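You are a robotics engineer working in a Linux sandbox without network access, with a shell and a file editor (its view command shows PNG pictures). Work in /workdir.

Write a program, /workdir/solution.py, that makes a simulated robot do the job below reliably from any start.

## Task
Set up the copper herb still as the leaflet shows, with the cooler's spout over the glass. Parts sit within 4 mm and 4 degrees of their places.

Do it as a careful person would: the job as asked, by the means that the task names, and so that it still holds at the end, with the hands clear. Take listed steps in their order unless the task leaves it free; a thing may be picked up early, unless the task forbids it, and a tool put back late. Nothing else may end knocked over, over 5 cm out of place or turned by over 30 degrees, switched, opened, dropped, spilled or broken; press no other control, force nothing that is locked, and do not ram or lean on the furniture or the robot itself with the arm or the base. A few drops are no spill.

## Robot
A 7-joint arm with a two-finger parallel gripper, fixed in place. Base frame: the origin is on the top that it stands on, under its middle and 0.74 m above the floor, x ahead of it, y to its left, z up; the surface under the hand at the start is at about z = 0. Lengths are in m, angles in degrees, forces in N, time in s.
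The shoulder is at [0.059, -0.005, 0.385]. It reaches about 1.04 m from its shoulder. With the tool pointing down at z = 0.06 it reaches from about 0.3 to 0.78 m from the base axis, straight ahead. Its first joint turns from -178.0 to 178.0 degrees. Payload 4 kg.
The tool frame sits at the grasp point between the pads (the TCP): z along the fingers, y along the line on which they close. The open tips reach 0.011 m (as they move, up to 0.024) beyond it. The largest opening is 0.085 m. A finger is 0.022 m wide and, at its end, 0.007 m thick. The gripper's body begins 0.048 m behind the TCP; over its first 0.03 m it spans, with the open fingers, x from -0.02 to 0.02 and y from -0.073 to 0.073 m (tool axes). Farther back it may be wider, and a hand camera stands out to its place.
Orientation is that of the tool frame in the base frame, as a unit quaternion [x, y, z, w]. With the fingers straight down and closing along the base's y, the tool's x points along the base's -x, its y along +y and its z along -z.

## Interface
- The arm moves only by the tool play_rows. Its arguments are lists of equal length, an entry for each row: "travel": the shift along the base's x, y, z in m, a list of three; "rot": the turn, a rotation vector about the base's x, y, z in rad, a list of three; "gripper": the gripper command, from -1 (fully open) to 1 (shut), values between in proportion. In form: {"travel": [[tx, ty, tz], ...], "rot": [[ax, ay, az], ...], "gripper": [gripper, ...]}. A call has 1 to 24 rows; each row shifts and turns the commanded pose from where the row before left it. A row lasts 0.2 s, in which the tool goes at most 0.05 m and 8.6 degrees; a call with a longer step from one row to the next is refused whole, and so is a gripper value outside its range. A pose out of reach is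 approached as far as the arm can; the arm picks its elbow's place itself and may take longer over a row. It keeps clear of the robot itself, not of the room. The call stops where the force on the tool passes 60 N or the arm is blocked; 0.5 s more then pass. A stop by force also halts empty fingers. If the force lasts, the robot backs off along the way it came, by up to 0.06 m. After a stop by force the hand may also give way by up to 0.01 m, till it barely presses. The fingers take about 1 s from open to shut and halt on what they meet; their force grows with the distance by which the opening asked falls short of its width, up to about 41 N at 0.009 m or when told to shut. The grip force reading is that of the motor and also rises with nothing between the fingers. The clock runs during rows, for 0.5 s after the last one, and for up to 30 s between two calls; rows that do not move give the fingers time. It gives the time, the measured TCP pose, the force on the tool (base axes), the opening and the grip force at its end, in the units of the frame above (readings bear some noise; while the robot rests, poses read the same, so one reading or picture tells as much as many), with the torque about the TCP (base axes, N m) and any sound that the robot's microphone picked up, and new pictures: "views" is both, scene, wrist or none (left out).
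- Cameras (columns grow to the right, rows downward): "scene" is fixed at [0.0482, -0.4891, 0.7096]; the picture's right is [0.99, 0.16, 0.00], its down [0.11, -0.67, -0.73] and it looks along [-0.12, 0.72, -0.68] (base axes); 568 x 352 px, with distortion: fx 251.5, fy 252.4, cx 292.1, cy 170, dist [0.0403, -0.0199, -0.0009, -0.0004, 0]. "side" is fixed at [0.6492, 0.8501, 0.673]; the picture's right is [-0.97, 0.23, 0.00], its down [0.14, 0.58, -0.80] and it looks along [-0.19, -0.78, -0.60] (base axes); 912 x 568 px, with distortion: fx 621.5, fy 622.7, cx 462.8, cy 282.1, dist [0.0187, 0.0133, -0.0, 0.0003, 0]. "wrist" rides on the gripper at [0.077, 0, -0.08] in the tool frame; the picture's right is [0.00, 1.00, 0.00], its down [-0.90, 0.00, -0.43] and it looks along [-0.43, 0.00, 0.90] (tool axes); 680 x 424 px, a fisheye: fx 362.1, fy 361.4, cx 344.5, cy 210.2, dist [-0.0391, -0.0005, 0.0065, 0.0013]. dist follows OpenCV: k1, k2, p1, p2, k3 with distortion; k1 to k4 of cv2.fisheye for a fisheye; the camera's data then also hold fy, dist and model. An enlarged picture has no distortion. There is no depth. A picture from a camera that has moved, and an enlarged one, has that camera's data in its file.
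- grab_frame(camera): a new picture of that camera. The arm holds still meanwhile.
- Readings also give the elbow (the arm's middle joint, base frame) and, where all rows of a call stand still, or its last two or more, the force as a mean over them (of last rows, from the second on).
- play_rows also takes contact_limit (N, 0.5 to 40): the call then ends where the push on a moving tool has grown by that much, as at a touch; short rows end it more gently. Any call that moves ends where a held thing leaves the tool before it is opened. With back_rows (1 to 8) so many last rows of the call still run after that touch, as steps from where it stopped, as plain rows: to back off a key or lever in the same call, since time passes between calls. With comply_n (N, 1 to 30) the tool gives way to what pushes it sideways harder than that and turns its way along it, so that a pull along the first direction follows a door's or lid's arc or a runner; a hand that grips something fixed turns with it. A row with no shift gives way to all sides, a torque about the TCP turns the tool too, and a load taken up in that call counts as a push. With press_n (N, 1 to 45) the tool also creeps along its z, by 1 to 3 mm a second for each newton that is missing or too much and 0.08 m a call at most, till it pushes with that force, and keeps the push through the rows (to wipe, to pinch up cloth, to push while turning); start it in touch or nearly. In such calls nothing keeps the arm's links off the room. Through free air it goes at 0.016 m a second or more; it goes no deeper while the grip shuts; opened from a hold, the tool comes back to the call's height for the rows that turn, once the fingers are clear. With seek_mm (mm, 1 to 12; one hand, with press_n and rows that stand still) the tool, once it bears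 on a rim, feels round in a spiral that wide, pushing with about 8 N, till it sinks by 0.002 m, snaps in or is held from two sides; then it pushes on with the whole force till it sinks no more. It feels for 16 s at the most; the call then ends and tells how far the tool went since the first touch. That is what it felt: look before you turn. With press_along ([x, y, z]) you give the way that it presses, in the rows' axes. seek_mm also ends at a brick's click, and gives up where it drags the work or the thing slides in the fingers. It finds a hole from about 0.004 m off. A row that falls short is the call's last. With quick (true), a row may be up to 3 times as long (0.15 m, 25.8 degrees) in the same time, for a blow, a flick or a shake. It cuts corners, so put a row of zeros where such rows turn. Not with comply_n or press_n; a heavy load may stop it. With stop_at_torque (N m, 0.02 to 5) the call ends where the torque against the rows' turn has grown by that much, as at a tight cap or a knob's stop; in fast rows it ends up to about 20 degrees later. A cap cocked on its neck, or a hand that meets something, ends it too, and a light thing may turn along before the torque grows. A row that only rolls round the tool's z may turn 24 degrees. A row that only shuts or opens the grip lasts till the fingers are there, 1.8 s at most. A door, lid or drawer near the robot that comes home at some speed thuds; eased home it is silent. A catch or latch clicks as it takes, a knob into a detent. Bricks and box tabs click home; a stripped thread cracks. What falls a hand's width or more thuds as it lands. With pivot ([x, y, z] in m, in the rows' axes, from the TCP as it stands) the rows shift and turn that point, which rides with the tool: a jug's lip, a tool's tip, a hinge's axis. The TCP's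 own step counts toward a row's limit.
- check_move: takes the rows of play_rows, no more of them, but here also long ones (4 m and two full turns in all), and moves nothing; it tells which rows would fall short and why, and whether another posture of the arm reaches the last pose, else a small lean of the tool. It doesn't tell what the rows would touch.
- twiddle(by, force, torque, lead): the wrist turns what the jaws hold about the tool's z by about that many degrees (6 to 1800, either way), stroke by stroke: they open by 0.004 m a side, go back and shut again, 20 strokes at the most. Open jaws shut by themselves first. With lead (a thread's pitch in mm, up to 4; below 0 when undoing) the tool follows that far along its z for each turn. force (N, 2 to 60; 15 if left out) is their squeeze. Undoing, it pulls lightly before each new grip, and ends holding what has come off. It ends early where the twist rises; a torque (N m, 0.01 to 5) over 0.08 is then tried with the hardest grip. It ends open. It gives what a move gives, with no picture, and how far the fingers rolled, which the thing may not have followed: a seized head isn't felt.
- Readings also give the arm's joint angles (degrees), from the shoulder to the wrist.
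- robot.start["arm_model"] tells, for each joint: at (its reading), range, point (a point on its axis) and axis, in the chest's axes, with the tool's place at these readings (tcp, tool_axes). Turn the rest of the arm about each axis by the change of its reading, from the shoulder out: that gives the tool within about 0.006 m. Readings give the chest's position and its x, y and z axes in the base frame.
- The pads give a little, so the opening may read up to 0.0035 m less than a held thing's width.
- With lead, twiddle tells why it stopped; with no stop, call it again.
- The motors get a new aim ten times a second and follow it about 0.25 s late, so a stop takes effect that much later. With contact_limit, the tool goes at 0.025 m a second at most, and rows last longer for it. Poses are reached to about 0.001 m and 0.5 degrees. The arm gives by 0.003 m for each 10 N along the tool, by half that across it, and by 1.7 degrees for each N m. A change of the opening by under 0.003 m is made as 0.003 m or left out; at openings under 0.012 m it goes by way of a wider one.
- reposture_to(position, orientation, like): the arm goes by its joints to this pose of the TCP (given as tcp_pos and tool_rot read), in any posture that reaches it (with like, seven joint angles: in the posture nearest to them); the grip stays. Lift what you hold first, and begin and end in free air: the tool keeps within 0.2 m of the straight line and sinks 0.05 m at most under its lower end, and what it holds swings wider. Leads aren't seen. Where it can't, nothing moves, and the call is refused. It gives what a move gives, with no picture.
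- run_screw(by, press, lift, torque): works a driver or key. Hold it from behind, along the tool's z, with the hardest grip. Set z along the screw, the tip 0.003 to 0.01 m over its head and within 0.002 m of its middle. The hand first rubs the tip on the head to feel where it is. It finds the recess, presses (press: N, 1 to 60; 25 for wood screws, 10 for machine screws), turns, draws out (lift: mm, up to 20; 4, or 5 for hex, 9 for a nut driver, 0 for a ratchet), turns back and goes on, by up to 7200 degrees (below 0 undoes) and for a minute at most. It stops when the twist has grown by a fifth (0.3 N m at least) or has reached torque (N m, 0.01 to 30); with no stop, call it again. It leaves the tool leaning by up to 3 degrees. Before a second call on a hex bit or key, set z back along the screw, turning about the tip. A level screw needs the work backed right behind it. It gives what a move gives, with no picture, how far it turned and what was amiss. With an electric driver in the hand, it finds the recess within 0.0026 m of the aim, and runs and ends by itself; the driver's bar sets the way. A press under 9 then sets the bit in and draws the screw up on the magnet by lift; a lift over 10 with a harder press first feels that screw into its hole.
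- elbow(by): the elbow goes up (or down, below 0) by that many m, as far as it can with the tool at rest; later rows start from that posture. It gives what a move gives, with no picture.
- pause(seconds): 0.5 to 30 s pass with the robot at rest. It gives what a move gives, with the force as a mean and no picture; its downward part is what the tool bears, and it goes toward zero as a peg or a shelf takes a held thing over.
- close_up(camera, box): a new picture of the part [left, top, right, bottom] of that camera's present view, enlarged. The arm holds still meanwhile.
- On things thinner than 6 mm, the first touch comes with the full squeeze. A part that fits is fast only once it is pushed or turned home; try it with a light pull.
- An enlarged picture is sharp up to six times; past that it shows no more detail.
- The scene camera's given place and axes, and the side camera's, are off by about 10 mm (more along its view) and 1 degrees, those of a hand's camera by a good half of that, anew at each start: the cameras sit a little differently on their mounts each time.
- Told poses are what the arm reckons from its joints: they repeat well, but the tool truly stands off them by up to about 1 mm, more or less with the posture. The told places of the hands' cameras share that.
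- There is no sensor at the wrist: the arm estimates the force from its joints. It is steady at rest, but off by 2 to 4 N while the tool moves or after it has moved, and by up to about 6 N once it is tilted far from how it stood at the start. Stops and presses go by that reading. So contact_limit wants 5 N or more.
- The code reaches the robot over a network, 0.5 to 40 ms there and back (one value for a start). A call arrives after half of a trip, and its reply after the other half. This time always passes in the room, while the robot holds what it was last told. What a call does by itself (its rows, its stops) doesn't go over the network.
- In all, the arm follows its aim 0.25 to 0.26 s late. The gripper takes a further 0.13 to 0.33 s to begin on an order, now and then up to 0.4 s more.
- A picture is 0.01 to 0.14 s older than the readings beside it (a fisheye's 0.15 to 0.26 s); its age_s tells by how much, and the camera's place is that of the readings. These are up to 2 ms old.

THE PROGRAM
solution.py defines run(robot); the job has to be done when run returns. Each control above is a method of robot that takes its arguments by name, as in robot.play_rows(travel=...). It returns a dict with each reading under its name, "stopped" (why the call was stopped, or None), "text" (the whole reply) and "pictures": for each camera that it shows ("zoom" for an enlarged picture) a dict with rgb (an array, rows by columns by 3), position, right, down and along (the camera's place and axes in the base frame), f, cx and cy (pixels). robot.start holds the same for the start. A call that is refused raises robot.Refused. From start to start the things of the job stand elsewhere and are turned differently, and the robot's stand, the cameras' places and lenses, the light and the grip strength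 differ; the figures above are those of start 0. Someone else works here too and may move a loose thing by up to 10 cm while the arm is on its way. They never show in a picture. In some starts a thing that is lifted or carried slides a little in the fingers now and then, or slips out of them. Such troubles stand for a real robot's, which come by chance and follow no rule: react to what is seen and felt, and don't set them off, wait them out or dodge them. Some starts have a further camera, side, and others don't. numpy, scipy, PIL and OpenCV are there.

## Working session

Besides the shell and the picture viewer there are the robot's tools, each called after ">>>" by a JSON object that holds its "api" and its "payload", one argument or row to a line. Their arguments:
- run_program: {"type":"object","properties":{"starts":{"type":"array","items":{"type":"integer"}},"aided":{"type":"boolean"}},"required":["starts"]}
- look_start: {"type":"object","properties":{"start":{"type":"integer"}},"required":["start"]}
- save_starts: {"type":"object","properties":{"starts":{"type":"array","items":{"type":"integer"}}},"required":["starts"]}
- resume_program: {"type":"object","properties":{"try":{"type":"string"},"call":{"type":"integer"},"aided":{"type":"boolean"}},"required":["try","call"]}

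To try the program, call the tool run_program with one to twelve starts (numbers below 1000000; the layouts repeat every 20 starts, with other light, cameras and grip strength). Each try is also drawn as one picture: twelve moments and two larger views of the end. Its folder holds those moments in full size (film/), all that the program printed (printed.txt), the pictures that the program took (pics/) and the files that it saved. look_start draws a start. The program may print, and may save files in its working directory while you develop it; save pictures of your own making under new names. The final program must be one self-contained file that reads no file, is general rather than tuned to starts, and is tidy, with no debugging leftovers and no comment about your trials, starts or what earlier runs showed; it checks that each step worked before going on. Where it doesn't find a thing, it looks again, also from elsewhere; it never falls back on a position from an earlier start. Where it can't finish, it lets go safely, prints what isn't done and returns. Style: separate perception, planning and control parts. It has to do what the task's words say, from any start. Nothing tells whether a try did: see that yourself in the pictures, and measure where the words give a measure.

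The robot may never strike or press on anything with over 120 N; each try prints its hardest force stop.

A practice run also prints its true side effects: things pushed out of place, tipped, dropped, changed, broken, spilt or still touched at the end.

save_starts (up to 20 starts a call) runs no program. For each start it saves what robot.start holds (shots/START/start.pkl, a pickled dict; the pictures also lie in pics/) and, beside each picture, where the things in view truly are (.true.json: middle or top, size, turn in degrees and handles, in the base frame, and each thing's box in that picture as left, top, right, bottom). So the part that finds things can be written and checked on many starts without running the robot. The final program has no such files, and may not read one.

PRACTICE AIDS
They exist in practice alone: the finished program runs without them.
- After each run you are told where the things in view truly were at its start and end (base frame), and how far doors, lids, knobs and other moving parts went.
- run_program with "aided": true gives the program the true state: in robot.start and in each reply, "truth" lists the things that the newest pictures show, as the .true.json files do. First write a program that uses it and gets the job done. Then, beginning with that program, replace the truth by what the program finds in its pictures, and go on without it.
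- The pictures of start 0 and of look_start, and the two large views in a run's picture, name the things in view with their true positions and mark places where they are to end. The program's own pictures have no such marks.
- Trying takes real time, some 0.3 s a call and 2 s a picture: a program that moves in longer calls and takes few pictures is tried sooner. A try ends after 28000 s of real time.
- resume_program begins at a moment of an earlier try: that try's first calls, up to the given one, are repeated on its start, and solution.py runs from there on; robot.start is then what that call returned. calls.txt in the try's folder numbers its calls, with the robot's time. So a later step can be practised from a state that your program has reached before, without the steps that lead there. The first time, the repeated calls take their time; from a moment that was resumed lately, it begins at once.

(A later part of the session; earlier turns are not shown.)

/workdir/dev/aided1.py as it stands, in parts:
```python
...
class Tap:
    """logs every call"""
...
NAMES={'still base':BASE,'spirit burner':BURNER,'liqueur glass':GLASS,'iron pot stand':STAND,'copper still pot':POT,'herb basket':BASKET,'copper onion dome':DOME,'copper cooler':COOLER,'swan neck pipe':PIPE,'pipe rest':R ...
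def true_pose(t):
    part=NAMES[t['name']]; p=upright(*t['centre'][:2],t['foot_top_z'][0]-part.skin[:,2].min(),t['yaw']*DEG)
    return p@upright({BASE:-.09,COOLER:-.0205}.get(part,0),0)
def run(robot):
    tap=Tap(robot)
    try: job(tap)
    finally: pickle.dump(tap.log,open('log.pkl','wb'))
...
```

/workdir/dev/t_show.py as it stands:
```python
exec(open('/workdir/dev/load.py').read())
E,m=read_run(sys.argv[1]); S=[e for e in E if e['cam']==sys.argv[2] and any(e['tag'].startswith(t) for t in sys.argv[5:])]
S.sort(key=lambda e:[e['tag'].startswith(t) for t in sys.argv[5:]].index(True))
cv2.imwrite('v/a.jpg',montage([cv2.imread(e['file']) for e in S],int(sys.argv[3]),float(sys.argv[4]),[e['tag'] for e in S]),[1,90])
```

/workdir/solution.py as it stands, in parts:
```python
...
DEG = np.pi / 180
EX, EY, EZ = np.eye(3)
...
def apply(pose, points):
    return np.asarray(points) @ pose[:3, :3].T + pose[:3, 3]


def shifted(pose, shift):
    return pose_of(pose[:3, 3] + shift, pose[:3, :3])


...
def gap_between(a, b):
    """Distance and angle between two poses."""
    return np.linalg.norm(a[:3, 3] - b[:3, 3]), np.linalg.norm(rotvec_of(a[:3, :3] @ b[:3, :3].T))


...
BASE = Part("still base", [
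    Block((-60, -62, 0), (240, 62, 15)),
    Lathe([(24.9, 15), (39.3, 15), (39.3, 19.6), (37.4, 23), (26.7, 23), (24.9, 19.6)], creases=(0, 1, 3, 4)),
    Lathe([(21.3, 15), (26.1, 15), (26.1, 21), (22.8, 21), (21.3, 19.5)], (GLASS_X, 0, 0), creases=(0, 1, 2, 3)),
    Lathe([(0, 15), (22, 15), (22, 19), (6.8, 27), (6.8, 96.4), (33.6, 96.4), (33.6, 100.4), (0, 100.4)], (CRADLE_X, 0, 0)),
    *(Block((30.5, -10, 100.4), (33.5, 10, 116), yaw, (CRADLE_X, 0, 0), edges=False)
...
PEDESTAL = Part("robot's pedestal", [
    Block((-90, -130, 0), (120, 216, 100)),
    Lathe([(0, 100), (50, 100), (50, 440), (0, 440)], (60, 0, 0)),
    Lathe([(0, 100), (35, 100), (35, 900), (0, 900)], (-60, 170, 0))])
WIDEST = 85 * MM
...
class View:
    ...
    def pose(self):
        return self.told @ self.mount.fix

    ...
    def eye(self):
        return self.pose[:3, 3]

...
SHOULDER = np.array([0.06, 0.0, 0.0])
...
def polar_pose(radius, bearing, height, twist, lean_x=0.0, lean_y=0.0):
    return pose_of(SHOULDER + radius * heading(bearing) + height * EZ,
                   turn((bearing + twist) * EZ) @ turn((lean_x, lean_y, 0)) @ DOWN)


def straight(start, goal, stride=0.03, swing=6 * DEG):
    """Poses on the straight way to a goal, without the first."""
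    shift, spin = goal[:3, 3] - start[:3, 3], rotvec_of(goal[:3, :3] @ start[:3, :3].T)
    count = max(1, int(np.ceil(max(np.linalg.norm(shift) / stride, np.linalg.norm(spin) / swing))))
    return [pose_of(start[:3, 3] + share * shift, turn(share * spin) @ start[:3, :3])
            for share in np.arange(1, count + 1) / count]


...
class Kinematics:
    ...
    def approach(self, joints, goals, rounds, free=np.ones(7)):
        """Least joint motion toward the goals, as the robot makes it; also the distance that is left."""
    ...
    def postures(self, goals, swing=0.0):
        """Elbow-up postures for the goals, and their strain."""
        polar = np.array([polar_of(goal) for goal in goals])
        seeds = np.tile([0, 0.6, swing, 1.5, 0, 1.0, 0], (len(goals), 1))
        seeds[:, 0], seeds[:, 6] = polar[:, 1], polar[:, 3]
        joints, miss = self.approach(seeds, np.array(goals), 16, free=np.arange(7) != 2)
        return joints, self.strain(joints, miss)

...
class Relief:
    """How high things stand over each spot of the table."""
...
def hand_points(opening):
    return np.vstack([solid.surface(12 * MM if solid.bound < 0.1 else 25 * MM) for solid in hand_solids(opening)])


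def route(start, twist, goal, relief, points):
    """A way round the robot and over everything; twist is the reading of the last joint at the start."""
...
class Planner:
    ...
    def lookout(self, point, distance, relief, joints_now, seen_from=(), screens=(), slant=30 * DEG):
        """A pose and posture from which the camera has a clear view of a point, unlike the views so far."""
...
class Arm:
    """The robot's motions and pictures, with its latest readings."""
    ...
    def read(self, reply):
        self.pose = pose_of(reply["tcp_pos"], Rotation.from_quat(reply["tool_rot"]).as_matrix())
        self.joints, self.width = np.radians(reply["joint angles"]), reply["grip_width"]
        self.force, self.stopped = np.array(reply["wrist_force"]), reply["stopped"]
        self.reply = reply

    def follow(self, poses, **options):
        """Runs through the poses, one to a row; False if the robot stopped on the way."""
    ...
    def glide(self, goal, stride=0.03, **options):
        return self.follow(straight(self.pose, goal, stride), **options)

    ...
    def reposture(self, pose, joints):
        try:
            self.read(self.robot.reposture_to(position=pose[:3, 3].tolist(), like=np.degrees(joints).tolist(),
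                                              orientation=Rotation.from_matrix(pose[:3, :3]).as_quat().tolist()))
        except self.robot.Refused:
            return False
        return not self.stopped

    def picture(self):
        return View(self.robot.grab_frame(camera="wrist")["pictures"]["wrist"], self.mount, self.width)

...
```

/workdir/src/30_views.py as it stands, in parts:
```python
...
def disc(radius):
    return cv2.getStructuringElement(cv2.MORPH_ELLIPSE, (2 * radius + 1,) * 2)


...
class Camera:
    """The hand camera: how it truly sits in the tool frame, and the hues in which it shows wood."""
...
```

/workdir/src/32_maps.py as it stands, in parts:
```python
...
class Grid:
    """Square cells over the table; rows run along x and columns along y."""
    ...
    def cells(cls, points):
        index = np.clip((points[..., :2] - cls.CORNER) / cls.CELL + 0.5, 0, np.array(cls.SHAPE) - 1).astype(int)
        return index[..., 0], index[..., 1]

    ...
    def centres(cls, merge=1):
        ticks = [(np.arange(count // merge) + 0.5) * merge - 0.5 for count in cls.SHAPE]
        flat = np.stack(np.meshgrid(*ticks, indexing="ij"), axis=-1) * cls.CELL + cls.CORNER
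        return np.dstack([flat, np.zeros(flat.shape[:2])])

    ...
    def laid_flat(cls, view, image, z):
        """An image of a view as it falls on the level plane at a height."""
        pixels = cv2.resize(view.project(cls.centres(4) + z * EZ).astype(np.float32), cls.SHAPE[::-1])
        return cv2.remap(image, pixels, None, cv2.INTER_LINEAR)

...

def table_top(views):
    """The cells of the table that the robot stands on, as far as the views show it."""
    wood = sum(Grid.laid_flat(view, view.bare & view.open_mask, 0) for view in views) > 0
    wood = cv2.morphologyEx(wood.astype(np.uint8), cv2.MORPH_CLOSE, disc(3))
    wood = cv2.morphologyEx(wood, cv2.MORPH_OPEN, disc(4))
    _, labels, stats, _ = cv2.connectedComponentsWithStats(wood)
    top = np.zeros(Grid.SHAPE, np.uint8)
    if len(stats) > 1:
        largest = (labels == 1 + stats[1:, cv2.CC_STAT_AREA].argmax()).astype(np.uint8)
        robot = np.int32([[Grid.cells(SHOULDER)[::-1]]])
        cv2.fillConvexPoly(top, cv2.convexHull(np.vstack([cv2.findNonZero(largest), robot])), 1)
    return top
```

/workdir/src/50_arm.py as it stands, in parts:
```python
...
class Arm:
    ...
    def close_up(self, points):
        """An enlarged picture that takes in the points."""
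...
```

View /workdir/v/a.jpg

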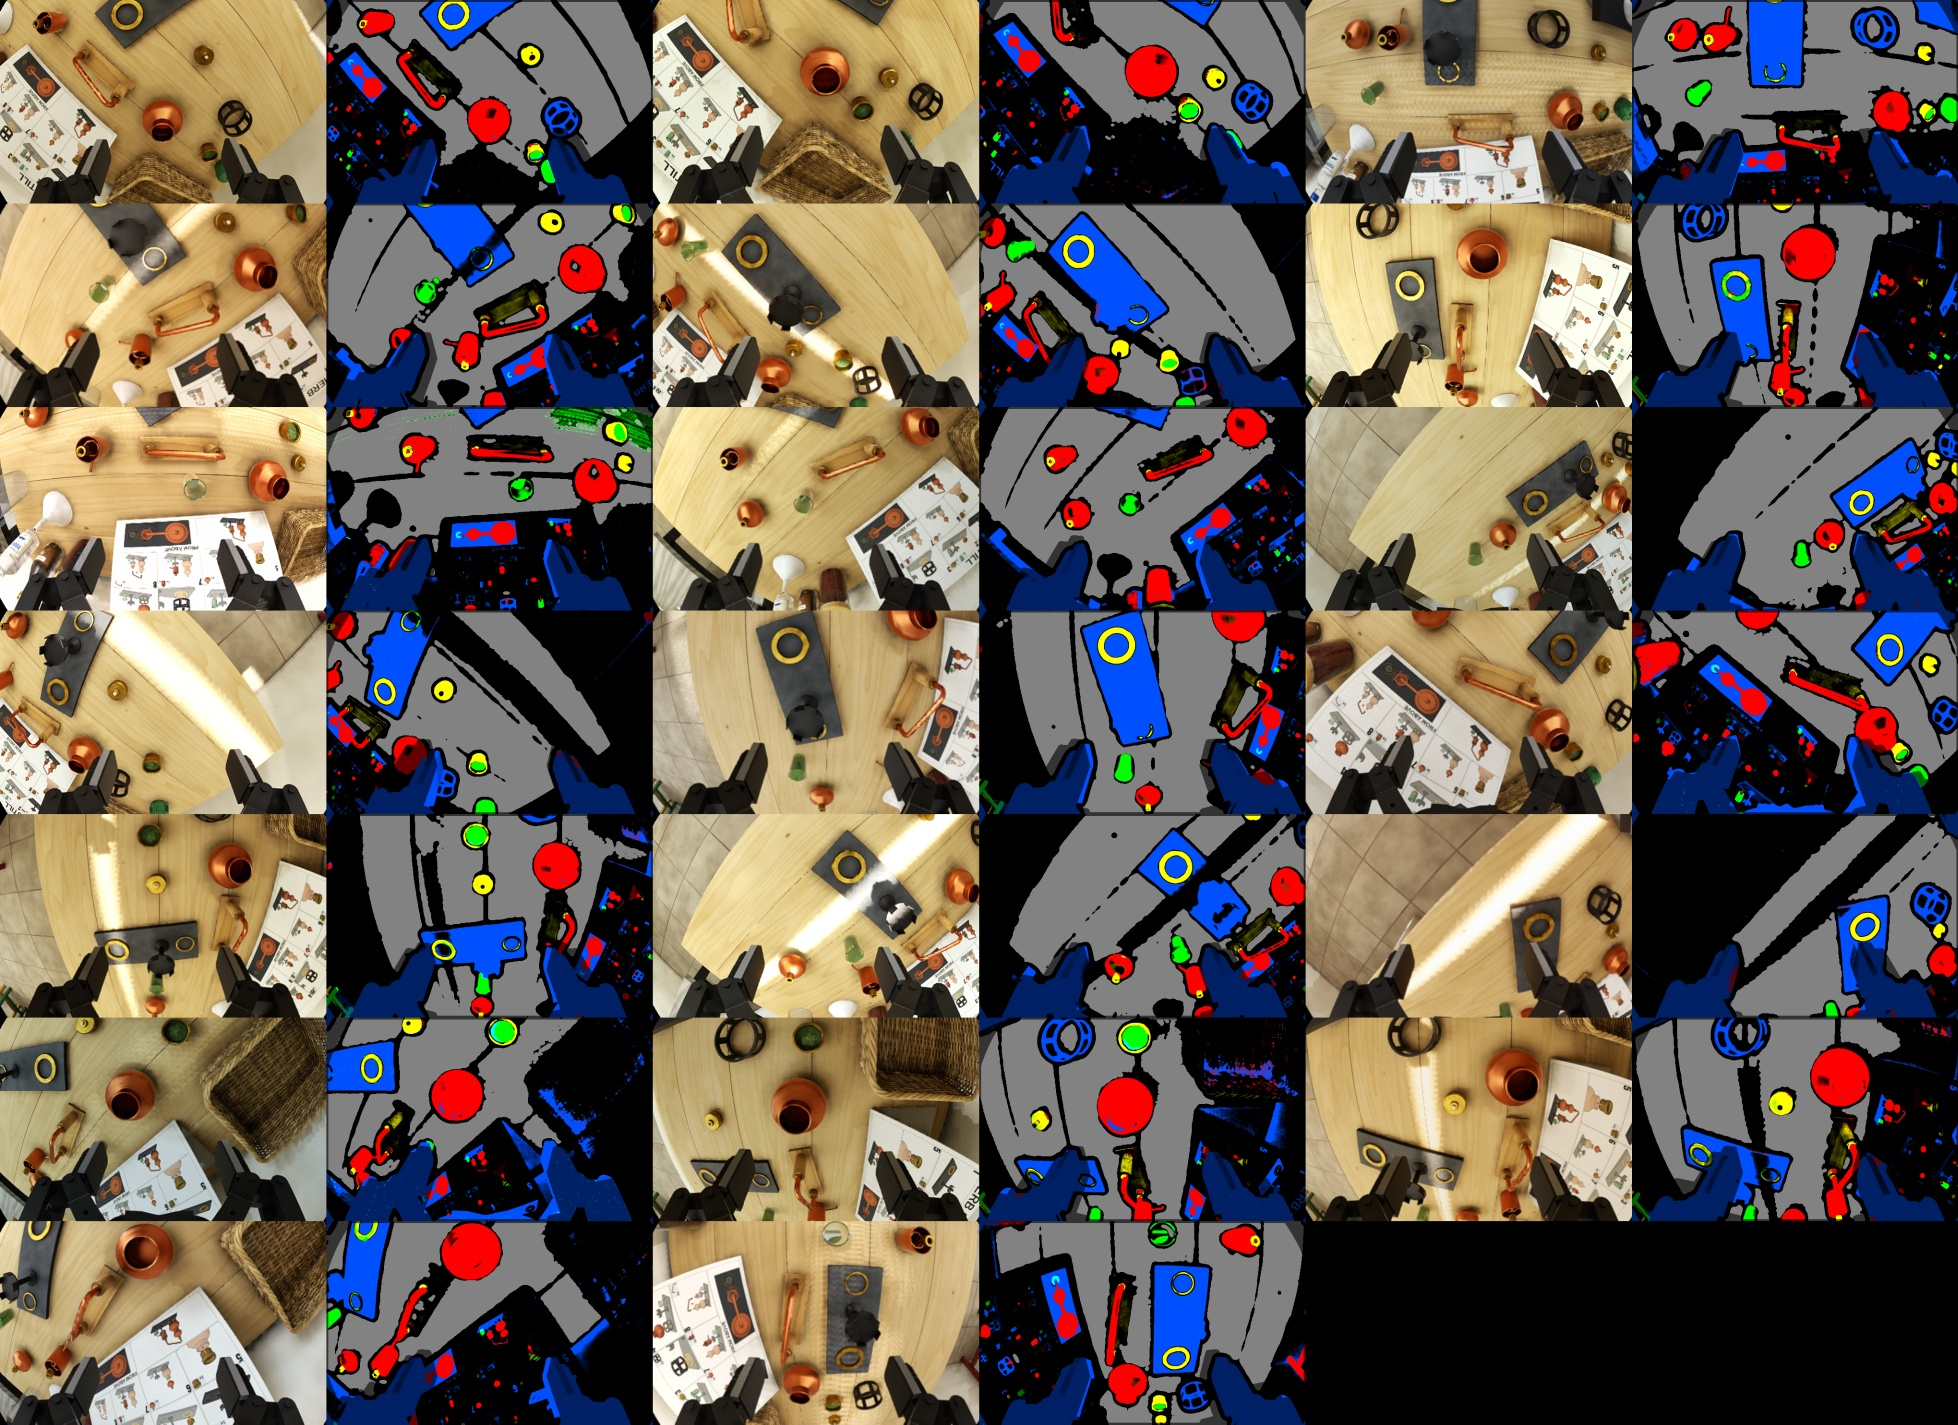

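```bash
cd /workdir && python - <<'EOF'
s=open('src/32_maps.py').read()
a=s.index('def table_top')
s=s[:a]+'''def table_top(views):
    """The cells of the table that the robot stands on, as far as the views show it."""
    wood = sum(Grid.laid_flat(view, view.bare & view.open_mask, 0) for view in views) > 0
    wood = cv2.morphologyEx(wood.astype(np.uint8), cv2.MORPH_CLOSE, disc(3))
    wood = cv2.morphologyEx(wood, cv2.MORPH_OPEN, disc(4))
    _, labels, stats, _ = cv2.connectedComponentsWithStats(wood)
    near = np.linalg.norm(Grid.centres() - SHOULDER, axis=2) < 0.55
    stretches = [label for label in np.unique(labels[near]) if label and stats[label, cv2.CC_STAT_AREA] > 400]
    corners = np.vstack([np.argwhere(np.isin(labels, stretches)), Grid.cells(SHOULDER)])
    return cv2.fillConvexPoly(np.zeros_like(wood), cv2.convexHull(corners[:, ::-1].astype(np.int32)), 1)
'''
open('src/32_maps.py','w').write(s)
s=open('dev/aided1.py').read()
open('dev/tap.py','w').write(s[:s.index('def run(robot)')])
EOF
cat > dev/survey1.py <<'EOF'
def run(robot):
    tap=Tap(robot)
    try: job(tap)
    finally: pickle.dump(tap.log,open('log.pkl','wb'))
def job(tap):
    arm=Arm(tap); pl=Planner(tap.start); K=pl.kinematics
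    def P(): return {NAMES[n]:true_pose(t) for n,t in tap.truth.items() if n in NAMES}
    def rel(skip=None): return Relief([(k,v) for k,v in P().items() if k is not skip]+[(PEDESTAL,np.eye(4))])
    def go(goal,q=None,high=0.32):
        if q is None: q=K.postures([goal])[0][0]
        up=shifted(goal,max(high-goal[2,3],0)*EZ); a=shifted(arm.pose,max(high-arm.pose[2,3],0)*EZ)
        if not arm.follow(straight(arm.pose,a)+route(a,arm.joints[6],up,rel(),hand_points(WIDEST))): print('stopped',arm.stopped)
        qq=K.approach(q[None],up[None],10)[0][0]
        if np.abs(arm.joints-qq).max()>28*DEG: print('repost',(arm.joints-qq)/DEG,arm.reposture(up,qq))
        if up[2,3]>goal[2,3]: arm.glide(goal)
    views=[arm.first_view]
    pending=[polar_pose(.33,b*DEG,.36,(40 if k%2 else -40)*DEG,0,-15*DEG) for k,b in enumerate(range(-90,91,30))]+[polar_pose(.58,b*DEG,.34,0,0,-35*DEG) for b in range(-75,76,25)]
    while True:
        top=cv2.erode(table_top(views),disc(8))
        ok=[k for k,p in enumerate(pending) if top[Grid.cells(p[:3,3])]]
        if not ok: break
        g=pending.pop(min(ok,key=lambda k:gap_between(arm.pose,pending[k])[0])); go(g); tap.tag='survey'; views.append(arm.picture())
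    print(len(views),'views')
    eyes=[]
    for k in range(3):
        g,q=pl.lookout(apply(P()[BASE],(0.095,0,0.04)),0.32,rel(),arm.joints,eyes); go(g,q); eyes.append((g@Camera.NOMINAL)[:3,3]); tap.tag='base'; arm.close_up(apply(P()[BASE],BASE.skin))
EOF
cat src/[1-5]*.py dev/tap.py dev/survey1.py > solution.py; python -c "import solution"
```

```text
(no output)
```

>>> {"api": "run_program", "payload": {
  "starts": [2,7,9,12],
  "aided": true
}}

```text
start 2: the program ran to its end; ended at 73 s after 43 calls; force stops 0; side effects: none; picture: runs/010_start2/film.png
truly, at the start (base frame, m): still base middle [0.162, -0.462, 0.058], turned -1.0 degrees; spirit burner middle [0.203, -0.046, 0.02], turned 12.0 degrees; iron pot stand middle [0.161, -0.232, 0.029], turned -23.0 degrees; copper still pot middle [0.378, -0.146, 0.047], turned 4.0 degrees; herb basket middle [0.392, 0.017, 0.022], turned 71.0 degrees; copper onion dome middle [0.155, -0.705, 0.044], turned 13.0 degrees; liqueur glass middle [0.315, -0.673, 0.034], turned 113.0 degrees; copper cooler middle [0.157, -0.581, 0.053], turned 172.0 degrees; swan neck pipe middle [0.426, -0.385, 0.074], turned -89.0 degrees; pipe rest middle [0.426, -0.385, 0.04], turned -89.0 degrees; leaflet middle [0.605, -0.419, 0.133], turned -81.0 degrees
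truly, at the end (base frame, m): still base middle [0.162, -0.462, 0.058], turned -1.0 degrees; spirit burner middle [0.203, -0.046, 0.02], turned 12.0 degrees; iron pot stand middle [0.161, -0.232, 0.029], turned -23.0 degrees; copper still pot middle [0.378, -0.146, 0.047], turned 4.0 degrees; herb basket middle [0.392, 0.017, 0.022], turned 71.0 degrees; copper onion dome middle [0.155, -0.705, 0.044], turned 13.0 degrees; liqueur glass middle [0.315, -0.673, 0.034], turned 113.0 degrees; copper cooler middle [0.157, -0.581, 0.053], turned 172.0 degrees; swan neck pipe middle [0.426, -0.385, 0.074], turned -89.0 degrees
repost [-57.4   2.1 -58.1  -1.3   2.2   0.3  -1.8] True
repost [-24.6   4.2 -33.9  -1.4  38.7   5.  -33.9] True
10 views

start 7: the program ran to its end; ended at 94 s after 52 calls; force stops 0; side effects: none; picture: runs/010_start7/film.png
truly, at the start (base frame, m): still base middle [0.331, -0.157, 0.058], turned 69.0 degrees; spirit burner middle [0.235, 0.357, 0.02], turned -150.0 degrees; iron pot stand middle [0.169, 0.218, 0.029], turned 128.0 degrees; copper still pot middle [0.408, 0.19, 0.047], turned -48.0 degrees; herb basket middle [0.302, 0.262, 0.022], turned -65.0 degrees; copper onion dome middle [0.672, -0.271, 0.044], turned -167.0 degrees; liqueur glass middle [0.623, -0.111, 0.034], turned -20.0 degrees; copper cooler middle [0.506, -0.308, 0.053], turned -81.0 degrees; swan neck pipe middle [0.521, -0.006, 0.074], turned -62.0 degrees; pipe rest middle [0.521, -0.006, 0.04], turned -62.0 degrees; leaflet middle [0.692, 0.23, 0.133], turned -47.0 degrees
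truly, at the end (base frame, m): still base middle [0.331, -0.157, 0.058], turned 69.0 degrees; spirit burner middle [0.235, 0.357, 0.02], turned -150.0 degrees; iron pot stand middle [0.169, 0.218, 0.029], turned 128.0 degrees; copper still pot middle [0.408, 0.19, 0.047], turned -48.0 degrees; herb basket middle [0.302, 0.262, 0.022], turned -65.0 degrees; copper onion dome middle [0.672, -0.271, 0.044], turned -167.0 degrees; liqueur glass middle [0.623, -0.111, 0.034], turned -20.0 degrees; copper cooler middle [0.506, -0.308, 0.053], turned -81.0 degrees; swan neck pipe middle [0.521, -0.006, 0.074], turned -62.0 degrees; pipe rest middle [0.521, -0.006, 0.04], turned -62.0 degrees
repost [-38.8   0.9 -38.4  -0.8   0.4  -0.2   0.1] True
repost [-32.5   0.9 -32.7  -0.9   0.5  -0.   -0.4] True
repost [-71.7   3.4 -72.7  -1.4   3.4   0.3  -2.5] True
repost [-40.7   0.9 -40.1  -0.8  -0.2  -0.    0.6] True
repost [-49.3   1.2 -49.3  -0.9   1.1  -0.2  -0.5] True
repost [-20.2   2.7 -27.4  -0.7  32.7   2.7 -28.7] True
11 views
repost [29.9  2.2 38.4  0.9 -9.   4.8 12. ] True

start 9: the program ran to its end; ended at 93 s after 55 calls; force stops 0; side effects: none; picture: runs/010_start9/film.png
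truly, at the start (base frame, m): still base middle [0.339, 0.139, 0.058], turned 150.0 degrees; spirit burner middle [0.423, 0.269, 0.02], turned 4.0 degrees; iron pot stand middle [0.742, 0.22, 0.029], turned -133.0 degrees; copper still pot middle [0.614, 0.136, 0.047], turned -158.0 degrees; herb basket middle [0.645, 0.346, 0.022], turned -139.0 degrees; copper onion dome middle [0.199, -0.04, 0.044], turned 126.0 degrees; liqueur glass middle [0.285, -0.261, 0.034], turned 61.0 degrees; copper cooler middle [0.342, -0.136, 0.053], turned 133.0 degrees; swan neck pipe middle [0.5, -0.028, 0.074], turned -123.0 degrees
truly, at the end (base frame, m): still base middle [0.339, 0.139, 0.058], turned 150.0 degrees; spirit burner middle [0.423, 0.269, 0.02], turned 4.0 degrees; iron pot stand middle [0.742, 0.22, 0.029], turned -133.0 degrees; copper still pot middle [0.614, 0.136, 0.047], turned -158.0 degrees; herb basket middle [0.645, 0.346, 0.022], turned -139.0 degrees; copper onion dome middle [0.199, -0.04, 0.044], turned 126.0 degrees; liqueur glass middle [0.285, -0.261, 0.034], turned 61.0 degrees; copper cooler middle [0.342, -0.136, 0.053], turned 133.0 degrees; swan neck pipe middle [0.5, -0.028, 0.074], turned -123.0 degrees; pipe rest middle [0.5, -0.028, 0.04], turned -123.0 degrees; leaflet middle [0.642, -0.146, 0.133], turned -136.0 degrees
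repost [ 18.2   0.6  24.6   0.7 -28.4   2.6  25.6] True
repost [-44.6   1.1 -44.3  -1.2   0.4   0.1   0.2] True
repost [-39.6   0.7 -39.7  -0.8   0.4  -0.4  -0.2] True
13 views
repost [-31.5   7.6 -46.4  -1.3  16.4   7.8 -18.5] True
repost [33.   1.2 38.7  1.  -5.8  3.3  8.2] True

start 12: the program ran to its end; ended at 66 s after 40 calls; force stops 0; side effects: none; picture: runs/010_start12/film.png
truly, at the start (base frame, m): still base middle [0.598, 0.188, 0.058], turned 97.0 degrees; spirit burner middle [0.411, 0.223, 0.02], turned 79.0 degrees; iron pot stand middle [0.212, 0.347, 0.029], turned 92.0 degrees; copper still pot middle [0.358, 0.397, 0.047], turned 103.0 degrees; herb basket middle [0.294, 0.21, 0.022], turned 23.0 degrees; copper onion dome middle [0.883, 0.203, 0.044], turned -72.0 degrees; liqueur glass middle [0.728, 0.216, 0.034], turned 126.0 degrees; copper cooler middle [0.713, 0.452, 0.053], turned -148.0 degrees; swan neck pipe middle [0.533, 0.415, 0.074], turned -2.0 degrees; pipe rest middle [0.533, 0.415, 0.04], turned -2.0 degrees
truly, at the end (base frame, m): still base middle [0.598, 0.188, 0.058], turned 97.0 degrees; spirit burner middle [0.411, 0.223, 0.02], turned 79.0 degrees; iron pot stand middle [0.212, 0.347, 0.029], turned 92.0 degrees; copper still pot middle [0.358, 0.397, 0.047], turned 103.0 degrees; herb basket middle [0.294, 0.21, 0.022], turned 23.0 degrees; copper onion dome middle [0.883, 0.203, 0.044], turned -72.0 degrees; liqueur glass middle [0.728, 0.216, 0.034], turned 126.0 degrees; copper cooler middle [0.713, 0.452, 0.053], turned -148.0 degrees; swan neck pipe middle [0.533, 0.415, 0.074], turned -2.0 degrees; pipe rest middle [0.533, 0.415, 0.04], turned -2.0 degrees
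repost [-41.5   1.  -41.3  -0.9   0.5  -0.2   0.1] True
repost [-25.8   4.4 -35.8  -1.   41.9   5.3 -37.1] True
9 views
repost [-12.7   4.7 -35.6  -0.8  25.9  -9.  -13.4] True
```

```bash
cd /workdir; sed -i "s/print('repost',(arm.joints-qq)\/DEG,arm.reposture(up,qq))/arm.reposture(up,qq)/" dev/survey1.py; cat src/[1-5]*.py dev/tap.py dev/survey1.py > solution.py; python dev/t_show.py runs/010_start2 wrist 4 0.7 survey
```

```text
(no output)
```

View /workdir/v/a.jpg

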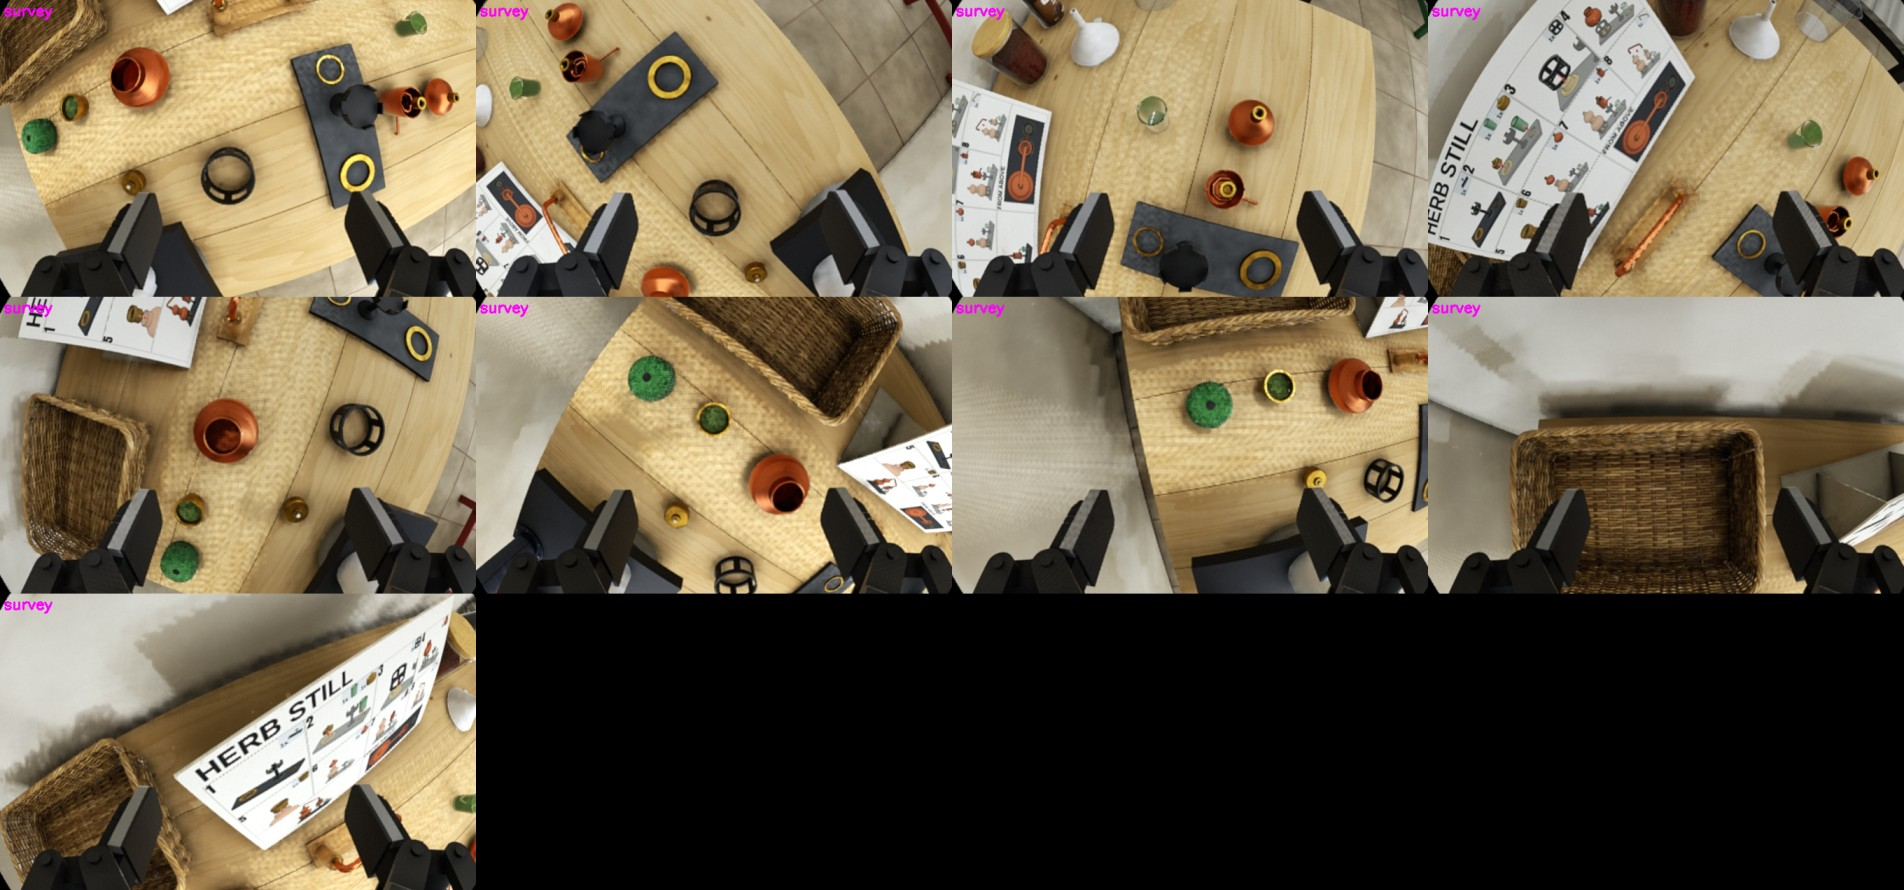

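>>> {"api": "run_program", "payload": {
  "starts": [0,6,13,14,15,16,17,19],
  "aided": true
}}

```text
start 0: the program ran to its end; ended at 90 s after 55 calls; force stops 0; side effects: none; picture: runs/011_start0/film.png
truly, at the start (base frame, m): still base middle [0.355, 0.136, 0.058], turned 127.0 degrees; spirit burner middle [0.512, 0.245, 0.02], turned -6.0 degrees; iron pot stand middle [0.684, 0.347, 0.029], turned -154.0 degrees; copper still pot middle [0.68, 0.142, 0.047], turned -151.0 degrees; herb basket middle [0.811, 0.286, 0.022], turned -132.0 degrees; copper onion dome middle [0.153, -0.149, 0.044], turned 145.0 degrees; liqueur glass middle [0.231, -0.259, 0.034], turned 147.0 degrees; copper cooler middle [0.391, -0.158, 0.053], turned -104.0 degrees; swan neck pipe middle [0.546, -0.008, 0.074], turned -136.0 degrees; pipe rest middle [0.546, -0.008, 0.04], turned -136.0 degrees
truly, at the end (base frame, m): still base middle [0.355, 0.136, 0.058], turned 127.0 degrees; spirit burner middle [0.512, 0.245, 0.02], turned -6.0 degrees; iron pot stand middle [0.684, 0.347, 0.029], turned -154.0 degrees; copper still pot middle [0.68, 0.142, 0.047], turned -151.0 degrees; herb basket middle [0.811, 0.286, 0.022], turned -132.0 degrees; copper onion dome middle [0.153, -0.149, 0.044], turned 145.0 degrees; liqueur glass middle [0.231, -0.259, 0.034], turned 147.0 degrees; copper cooler middle [0.391, -0.158, 0.053], turned -104.0 degrees; swan neck pipe middle [0.546, -0.008, 0.074], turned -136.0 degrees; pipe rest middle [0.546, -0.008, 0.04], turned -136.0 degrees; leaflet middle [0.659, -0.211, 0.133], turned -139.0 degrees
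13 views

start 6: the program ran to its end; ended at 78 s after 47 calls; force stops 0; side effects: none; picture: runs/011_start6/film.png
truly, at the start (base frame, m): still base middle [0.164, 0.322, 0.058], turned 124.0 degrees; spirit burner middle [0.352, 0.652, 0.02], turned -157.0 degrees; iron pot stand middle [0.125, 0.562, 0.029], turned 179.0 degrees; copper still pot middle [0.41, 0.53, 0.047], turned -170.0 degrees; herb basket middle [0.269, 0.592, 0.022], turned -88.0 degrees; copper onion dome middle [0.216, -0.074, 0.044], turned 28.0 degrees; liqueur glass middle [0.429, 0.33, 0.034], turned -70.0 degrees; copper cooler middle [0.356, 0.1, 0.053], turned -25.0 degrees; swan neck pipe middle [0.35, 0.301, 0.074], turned -90.0 degrees; pipe rest middle [0.35, 0.301, 0.04], turned -90.0 degrees; leaflet middle [0.619, 0.353, 0.133], turned -86.0 degrees; lid middle [0.65, 0.02, 0.167], turned -90.0 degrees; glass storage jar middle [0.65, 0.02, 0.082], turned -90.0 degrees; funnel middle [0.51, -0.07, 0.063], turned -70.0 degrees
truly, at the end (base frame, m): still base middle [0.164, 0.322, 0.058], turned 124.0 degrees; spirit burner middle [0.352, 0.652, 0.02], turned -157.0 degrees; iron pot stand middle [0.125, 0.562, 0.029], turned 179.0 degrees; copper still pot middle [0.41, 0.53, 0.047], turned -170.0 degrees; herb basket middle [0.269, 0.592, 0.022], turned -88.0 degrees; copper onion dome middle [0.216, -0.074, 0.044], turned 28.0 degrees; liqueur glass middle [0.429, 0.33, 0.034], turned -70.0 degrees; copper cooler middle [0.356, 0.1, 0.053], turned -25.0 degrees; swan neck pipe middle [0.35, 0.301, 0.074], turned -90.0 degrees; pipe rest middle [0.35, 0.301, 0.04], turned -90.0 degrees
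11 views

start 13: the program ran to its end; ended at 80 s after 49 calls; force stops 0; side effects: none; picture: runs/011_start13/film.png
truly, at the start (base frame, m): still base middle [0.412, -0.146, 0.058], turned 51.0 degrees; spirit burner middle [0.189, -0.018, 0.02], turned 179.0 degrees; iron pot stand middle [0.185, 0.226, 0.029], turned 57.0 degrees; copper still pot middle [0.371, 0.128, 0.047], turned -44.0 degrees; herb basket middle [0.277, 0.291, 0.022], turned 96.0 degrees; copper onion dome middle [0.635, -0.358, 0.044], turned 63.0 degrees; liqueur glass middle [0.562, -0.193, 0.034], turned -16.0 degrees; copper cooler middle [0.677, -0.139, 0.053], turned -125.0 degrees; swan neck pipe middle [0.535, 0.053, 0.074], turned -44.0 degrees
truly, at the end (base frame, m): still base middle [0.412, -0.146, 0.058], turned 51.0 degrees; spirit burner middle [0.189, -0.018, 0.02], turned 179.0 degrees; iron pot stand middle [0.185, 0.226, 0.029], turned 57.0 degrees; copper still pot middle [0.371, 0.128, 0.047], turned -44.0 degrees; herb basket middle [0.277, 0.291, 0.022], turned 96.0 degrees; copper onion dome middle [0.635, -0.358, 0.044], turned 63.0 degrees; liqueur glass middle [0.562, -0.193, 0.034], turned -16.0 degrees; copper cooler middle [0.677, -0.139, 0.053], turned -125.0 degrees; swan neck pipe middle [0.535, 0.053, 0.074], turned -44.0 degrees; pipe rest middle [0.535, 0.053, 0.04], turned -44.0 degrees
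11 views

start 14: the program ran to its end; ended at 73 s after 42 calls; force stops 0; side effects: none; picture: runs/011_start14/film.png
truly, at the start (base frame, m): still base middle [0.462, -0.269, 0.058], turned 12.0 degrees; spirit burner middle [0.404, 0.001, 0.02], turned 63.0 degrees; iron pot stand middle [0.308, -0.101, 0.029], turned 167.0 degrees; copper still pot middle [0.521, 0.074, 0.047], turned -101.0 degrees; herb basket middle [0.266, 0.14, 0.022], turned -12.0 degrees; copper onion dome middle [0.845, -0.39, 0.044], turned 57.0 degrees; liqueur glass middle [0.705, -0.332, 0.034], turned 113.0 degrees; copper cooler middle [0.793, -0.22, 0.053], turned 23.0 degrees; swan neck pipe middle [0.667, -0.062, 0.074], turned -27.0 degrees
truly, at the end (base frame, m): still base middle [0.462, -0.269, 0.058], turned 12.0 degrees; spirit burner middle [0.404, 0.001, 0.02], turned 63.0 degrees; iron pot stand middle [0.308, -0.101, 0.029], turned 167.0 degrees; copper still pot middle [0.521, 0.074, 0.047], turned -101.0 degrees; herb basket middle [0.266, 0.14, 0.022], turned -12.0 degrees; copper onion dome middle [0.845, -0.39, 0.044], turned 57.0 degrees; liqueur glass middle [0.705, -0.332, 0.034], turned 113.0 degrees; copper cooler middle [0.793, -0.22, 0.053], turned 23.0 degrees; swan neck pipe middle [0.667, -0.062, 0.074], turned -27.0 degrees
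9 views

start 15: the program ran to its end; ended at 82 s after 49 calls; force stops 0; side effects: none; picture: runs/011_start15/film.png
truly, at the start (base frame, m): still base middle [0.338, -0.135, 0.058], turned -96.0 degrees; spirit burner middle [0.26, 0.082, 0.02], turned -97.0 degrees; iron pot stand middle [0.208, 0.188, 0.029], turned -70.0 degrees; copper still pot middle [0.428, 0.178, 0.047], turned -55.0 degrees; herb basket middle [0.296, 0.273, 0.022], turned -172.0 degrees; copper onion dome middle [0.756, -0.256, 0.044], turned 164.0 degrees; liqueur glass middle [0.582, 0.075, 0.034], turned -8.0 degrees; copper cooler middle [0.634, -0.174, 0.053], turned 93.0 degrees; swan neck pipe middle [0.539, -0.024, 0.074], turned -33.0 degrees; wicker basket middle [0.354, 0.509, 0.065], turned -43.0 degrees; leaflet middle [0.715, 0.191, 0.133], turned -46.0 degrees; ball of twine middle [0.134, 0.403, 0.035], turned -45.0 degrees; pipe rest middle [0.539, -0.024, 0.04], turned -33.0 degrees
truly, at the end (base frame, m): still base middle [0.338, -0.135, 0.058], turned -96.0 degrees; spirit burner middle [0.26, 0.082, 0.02], turned -97.0 degrees; iron pot stand middle [0.208, 0.188, 0.029], turned -70.0 degrees; copper still pot middle [0.428, 0.178, 0.047], turned -55.0 degrees; herb basket middle [0.296, 0.273, 0.022], turned -172.0 degrees; copper onion dome middle [0.756, -0.256, 0.044], turned 164.0 degrees; liqueur glass middle [0.582, 0.075, 0.034], turned -8.0 degrees; copper cooler middle [0.634, -0.174, 0.053], turned 93.0 degrees; swan neck pipe middle [0.539, -0.024, 0.074], turned -33.0 degrees; pipe rest middle [0.539, -0.024, 0.04], turned -33.0 degrees
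12 views

start 16: the program ran to its end; ended at 107 s after 62 calls; force stops 0; side effects: none; picture: runs/011_start16/film.png
truly, at the start (base frame, m): still base middle [0.567, 0.154, 0.058], turned 97.0 degrees; spirit burner middle [0.368, 0.163, 0.02], turned 161.0 degrees; iron pot stand middle [0.182, 0.274, 0.029], turned -93.0 degrees; copper still pot middle [0.323, 0.387, 0.047], turned -175.0 degrees; herb basket middle [0.191, 0.406, 0.022], turned -21.0 degrees; copper onion dome middle [0.858, 0.218, 0.044], turned -21.0 degrees; liqueur glass middle [0.741, 0.254, 0.034], turned 13.0 degrees; copper cooler middle [0.691, 0.445, 0.053], turned 95.0 degrees; swan neck pipe middle [0.533, 0.4, 0.074], turned 13.0 degrees; wicker basket middle [0.09, 0.61, 0.065], turned 2.0 degrees; ball of twine middle [0.01, 0.38, 0.035], turned 0.0 degrees; pipe rest middle [0.533, 0.4, 0.04], turned 13.0 degrees; leaflet middle [0.54, 0.649, 0.133], turned 4.0 degrees
truly, at the end (base frame, m): still base middle [0.567, 0.154, 0.058], turned 97.0 degrees; spirit burner middle [0.368, 0.163, 0.02], turned 161.0 degrees; iron pot stand middle [0.182, 0.274, 0.029], turned -93.0 degrees; copper still pot middle [0.323, 0.387, 0.047], turned -175.0 degrees; herb basket middle [0.191, 0.406, 0.022], turned -21.0 degrees; copper onion dome middle [0.858, 0.218, 0.044], turned -21.0 degrees; liqueur glass middle [0.741, 0.254, 0.034], turned 13.0 degrees; copper cooler middle [0.691, 0.445, 0.053], turned 95.0 degrees; swan neck pipe middle [0.533, 0.4, 0.074], turned 13.0 degrees; pipe rest middle [0.533, 0.4, 0.04], turned 13.0 degrees
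15 views

start 17: the program ran to its end; ended at 65 s after 40 calls; force stops 0; side effects: none; picture: runs/011_start17/film.png
truly, at the start (base frame, m): still base middle [0.496, 0.152, 0.058], turned 74.0 degrees; spirit burner middle [0.328, 0.298, 0.02], turned 75.0 degrees; iron pot stand middle [0.18, 0.23, 0.029], turned -108.0 degrees; copper still pot middle [0.269, 0.412, 0.047], turned 6.0 degrees; herb basket middle [0.101, 0.338, 0.022], turned 177.0 degrees; copper onion dome middle [0.734, 0.315, 0.044], turned -112.0 degrees; liqueur glass middle [0.72, 0.167, 0.034], turned -172.0 degrees; copper cooler middle [0.615, 0.449, 0.053], turned 175.0 degrees; swan neck pipe middle [0.455, 0.429, 0.074], turned -5.0 degrees; pipe rest middle [0.455, 0.429, 0.04], turned -5.0 degrees; leaflet middle [0.437, 0.598, 0.133], turned 1.0 degrees; ball of twine middle [-0.09, 0.38, 0.035], turned 0.0 degrees
truly, at the end (base frame, m): still base middle [0.496, 0.152, 0.058], turned 74.0 degrees; spirit burner middle [0.328, 0.298, 0.02], turned 75.0 degrees; iron pot stand middle [0.18, 0.23, 0.029], turned -108.0 degrees; copper still pot middle [0.269, 0.412, 0.047], turned 6.0 degrees; herb basket middle [0.101, 0.338, 0.022], turned 177.0 degrees; copper onion dome middle [0.734, 0.315, 0.044], turned -112.0 degrees; liqueur glass middle [0.72, 0.167, 0.034], turned -172.0 degrees; copper cooler middle [0.615, 0.449, 0.053], turned 175.0 degrees; swan neck pipe middle [0.455, 0.429, 0.074], turned -5.0 degrees; pipe rest middle [0.455, 0.429, 0.04], turned -5.0 degrees
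9 views

start 19: the program ran to its end; ended at 59 s after 38 calls; force stops 0; side effects: none; picture: runs/011_start19/film.png
truly, at the start (base frame, m): still base middle [0.5, -0.21, 0.058], turned 180.0 degrees; spirit burner middle [0.913, -0.233, 0.02], turned -170.0 degrees; iron pot stand middle [0.743, -0.136, 0.029], turned 175.0 degrees; copper still pot middle [0.665, -0.343, 0.047], turned 0.0 degrees; herb basket middle [0.781, -0.247, 0.022], turned -19.0 degrees; copper onion dome middle [0.165, -0.298, 0.044], turned 28.0 degrees; liqueur glass middle [0.284, -0.261, 0.034], turned -46.0 degrees; copper cooler middle [0.267, -0.072, 0.053], turned 117.0 degrees; swan neck pipe middle [0.458, -0.352, 0.074], turned 170.0 degrees; pipe rest middle [0.458, -0.352, 0.04], turned 170.0 degrees; leaflet middle [0.535, -0.543, 0.133], turned -174.0 degrees; lid middle [0.17, -0.6, 0.167], turned -180.0 degrees; funnel middle [0.08, -0.46, 0.063], turned -160.0 degrees; glass storage jar middle [0.17, -0.6, 0.082], turned -180.0 degrees
truly, at the end (base frame, m): still base middle [0.5, -0.21, 0.058], turned 180.0 degrees; spirit burner middle [0.913, -0.233, 0.02], turned -170.0 degrees; iron pot stand middle [0.743, -0.136, 0.029], turned 175.0 degrees; copper still pot middle [0.665, -0.343, 0.047], turned 0.0 degrees; herb basket middle [0.781, -0.247, 0.022], turned -19.0 degrees; copper onion dome middle [0.165, -0.298, 0.044], turned 28.0 degrees; liqueur glass middle [0.284, -0.261, 0.034], turned -46.0 degrees; copper cooler middle [0.267, -0.072, 0.053], turned 117.0 degrees; swan neck pipe middle [0.458, -0.352, 0.074], turned 170.0 degrees; pipe rest middle [0.458, -0.352, 0.04], turned 170.0 degrees; leaflet middle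 [0.535, -0.543, 0.133], turned -174.0 degrees
9 views
```

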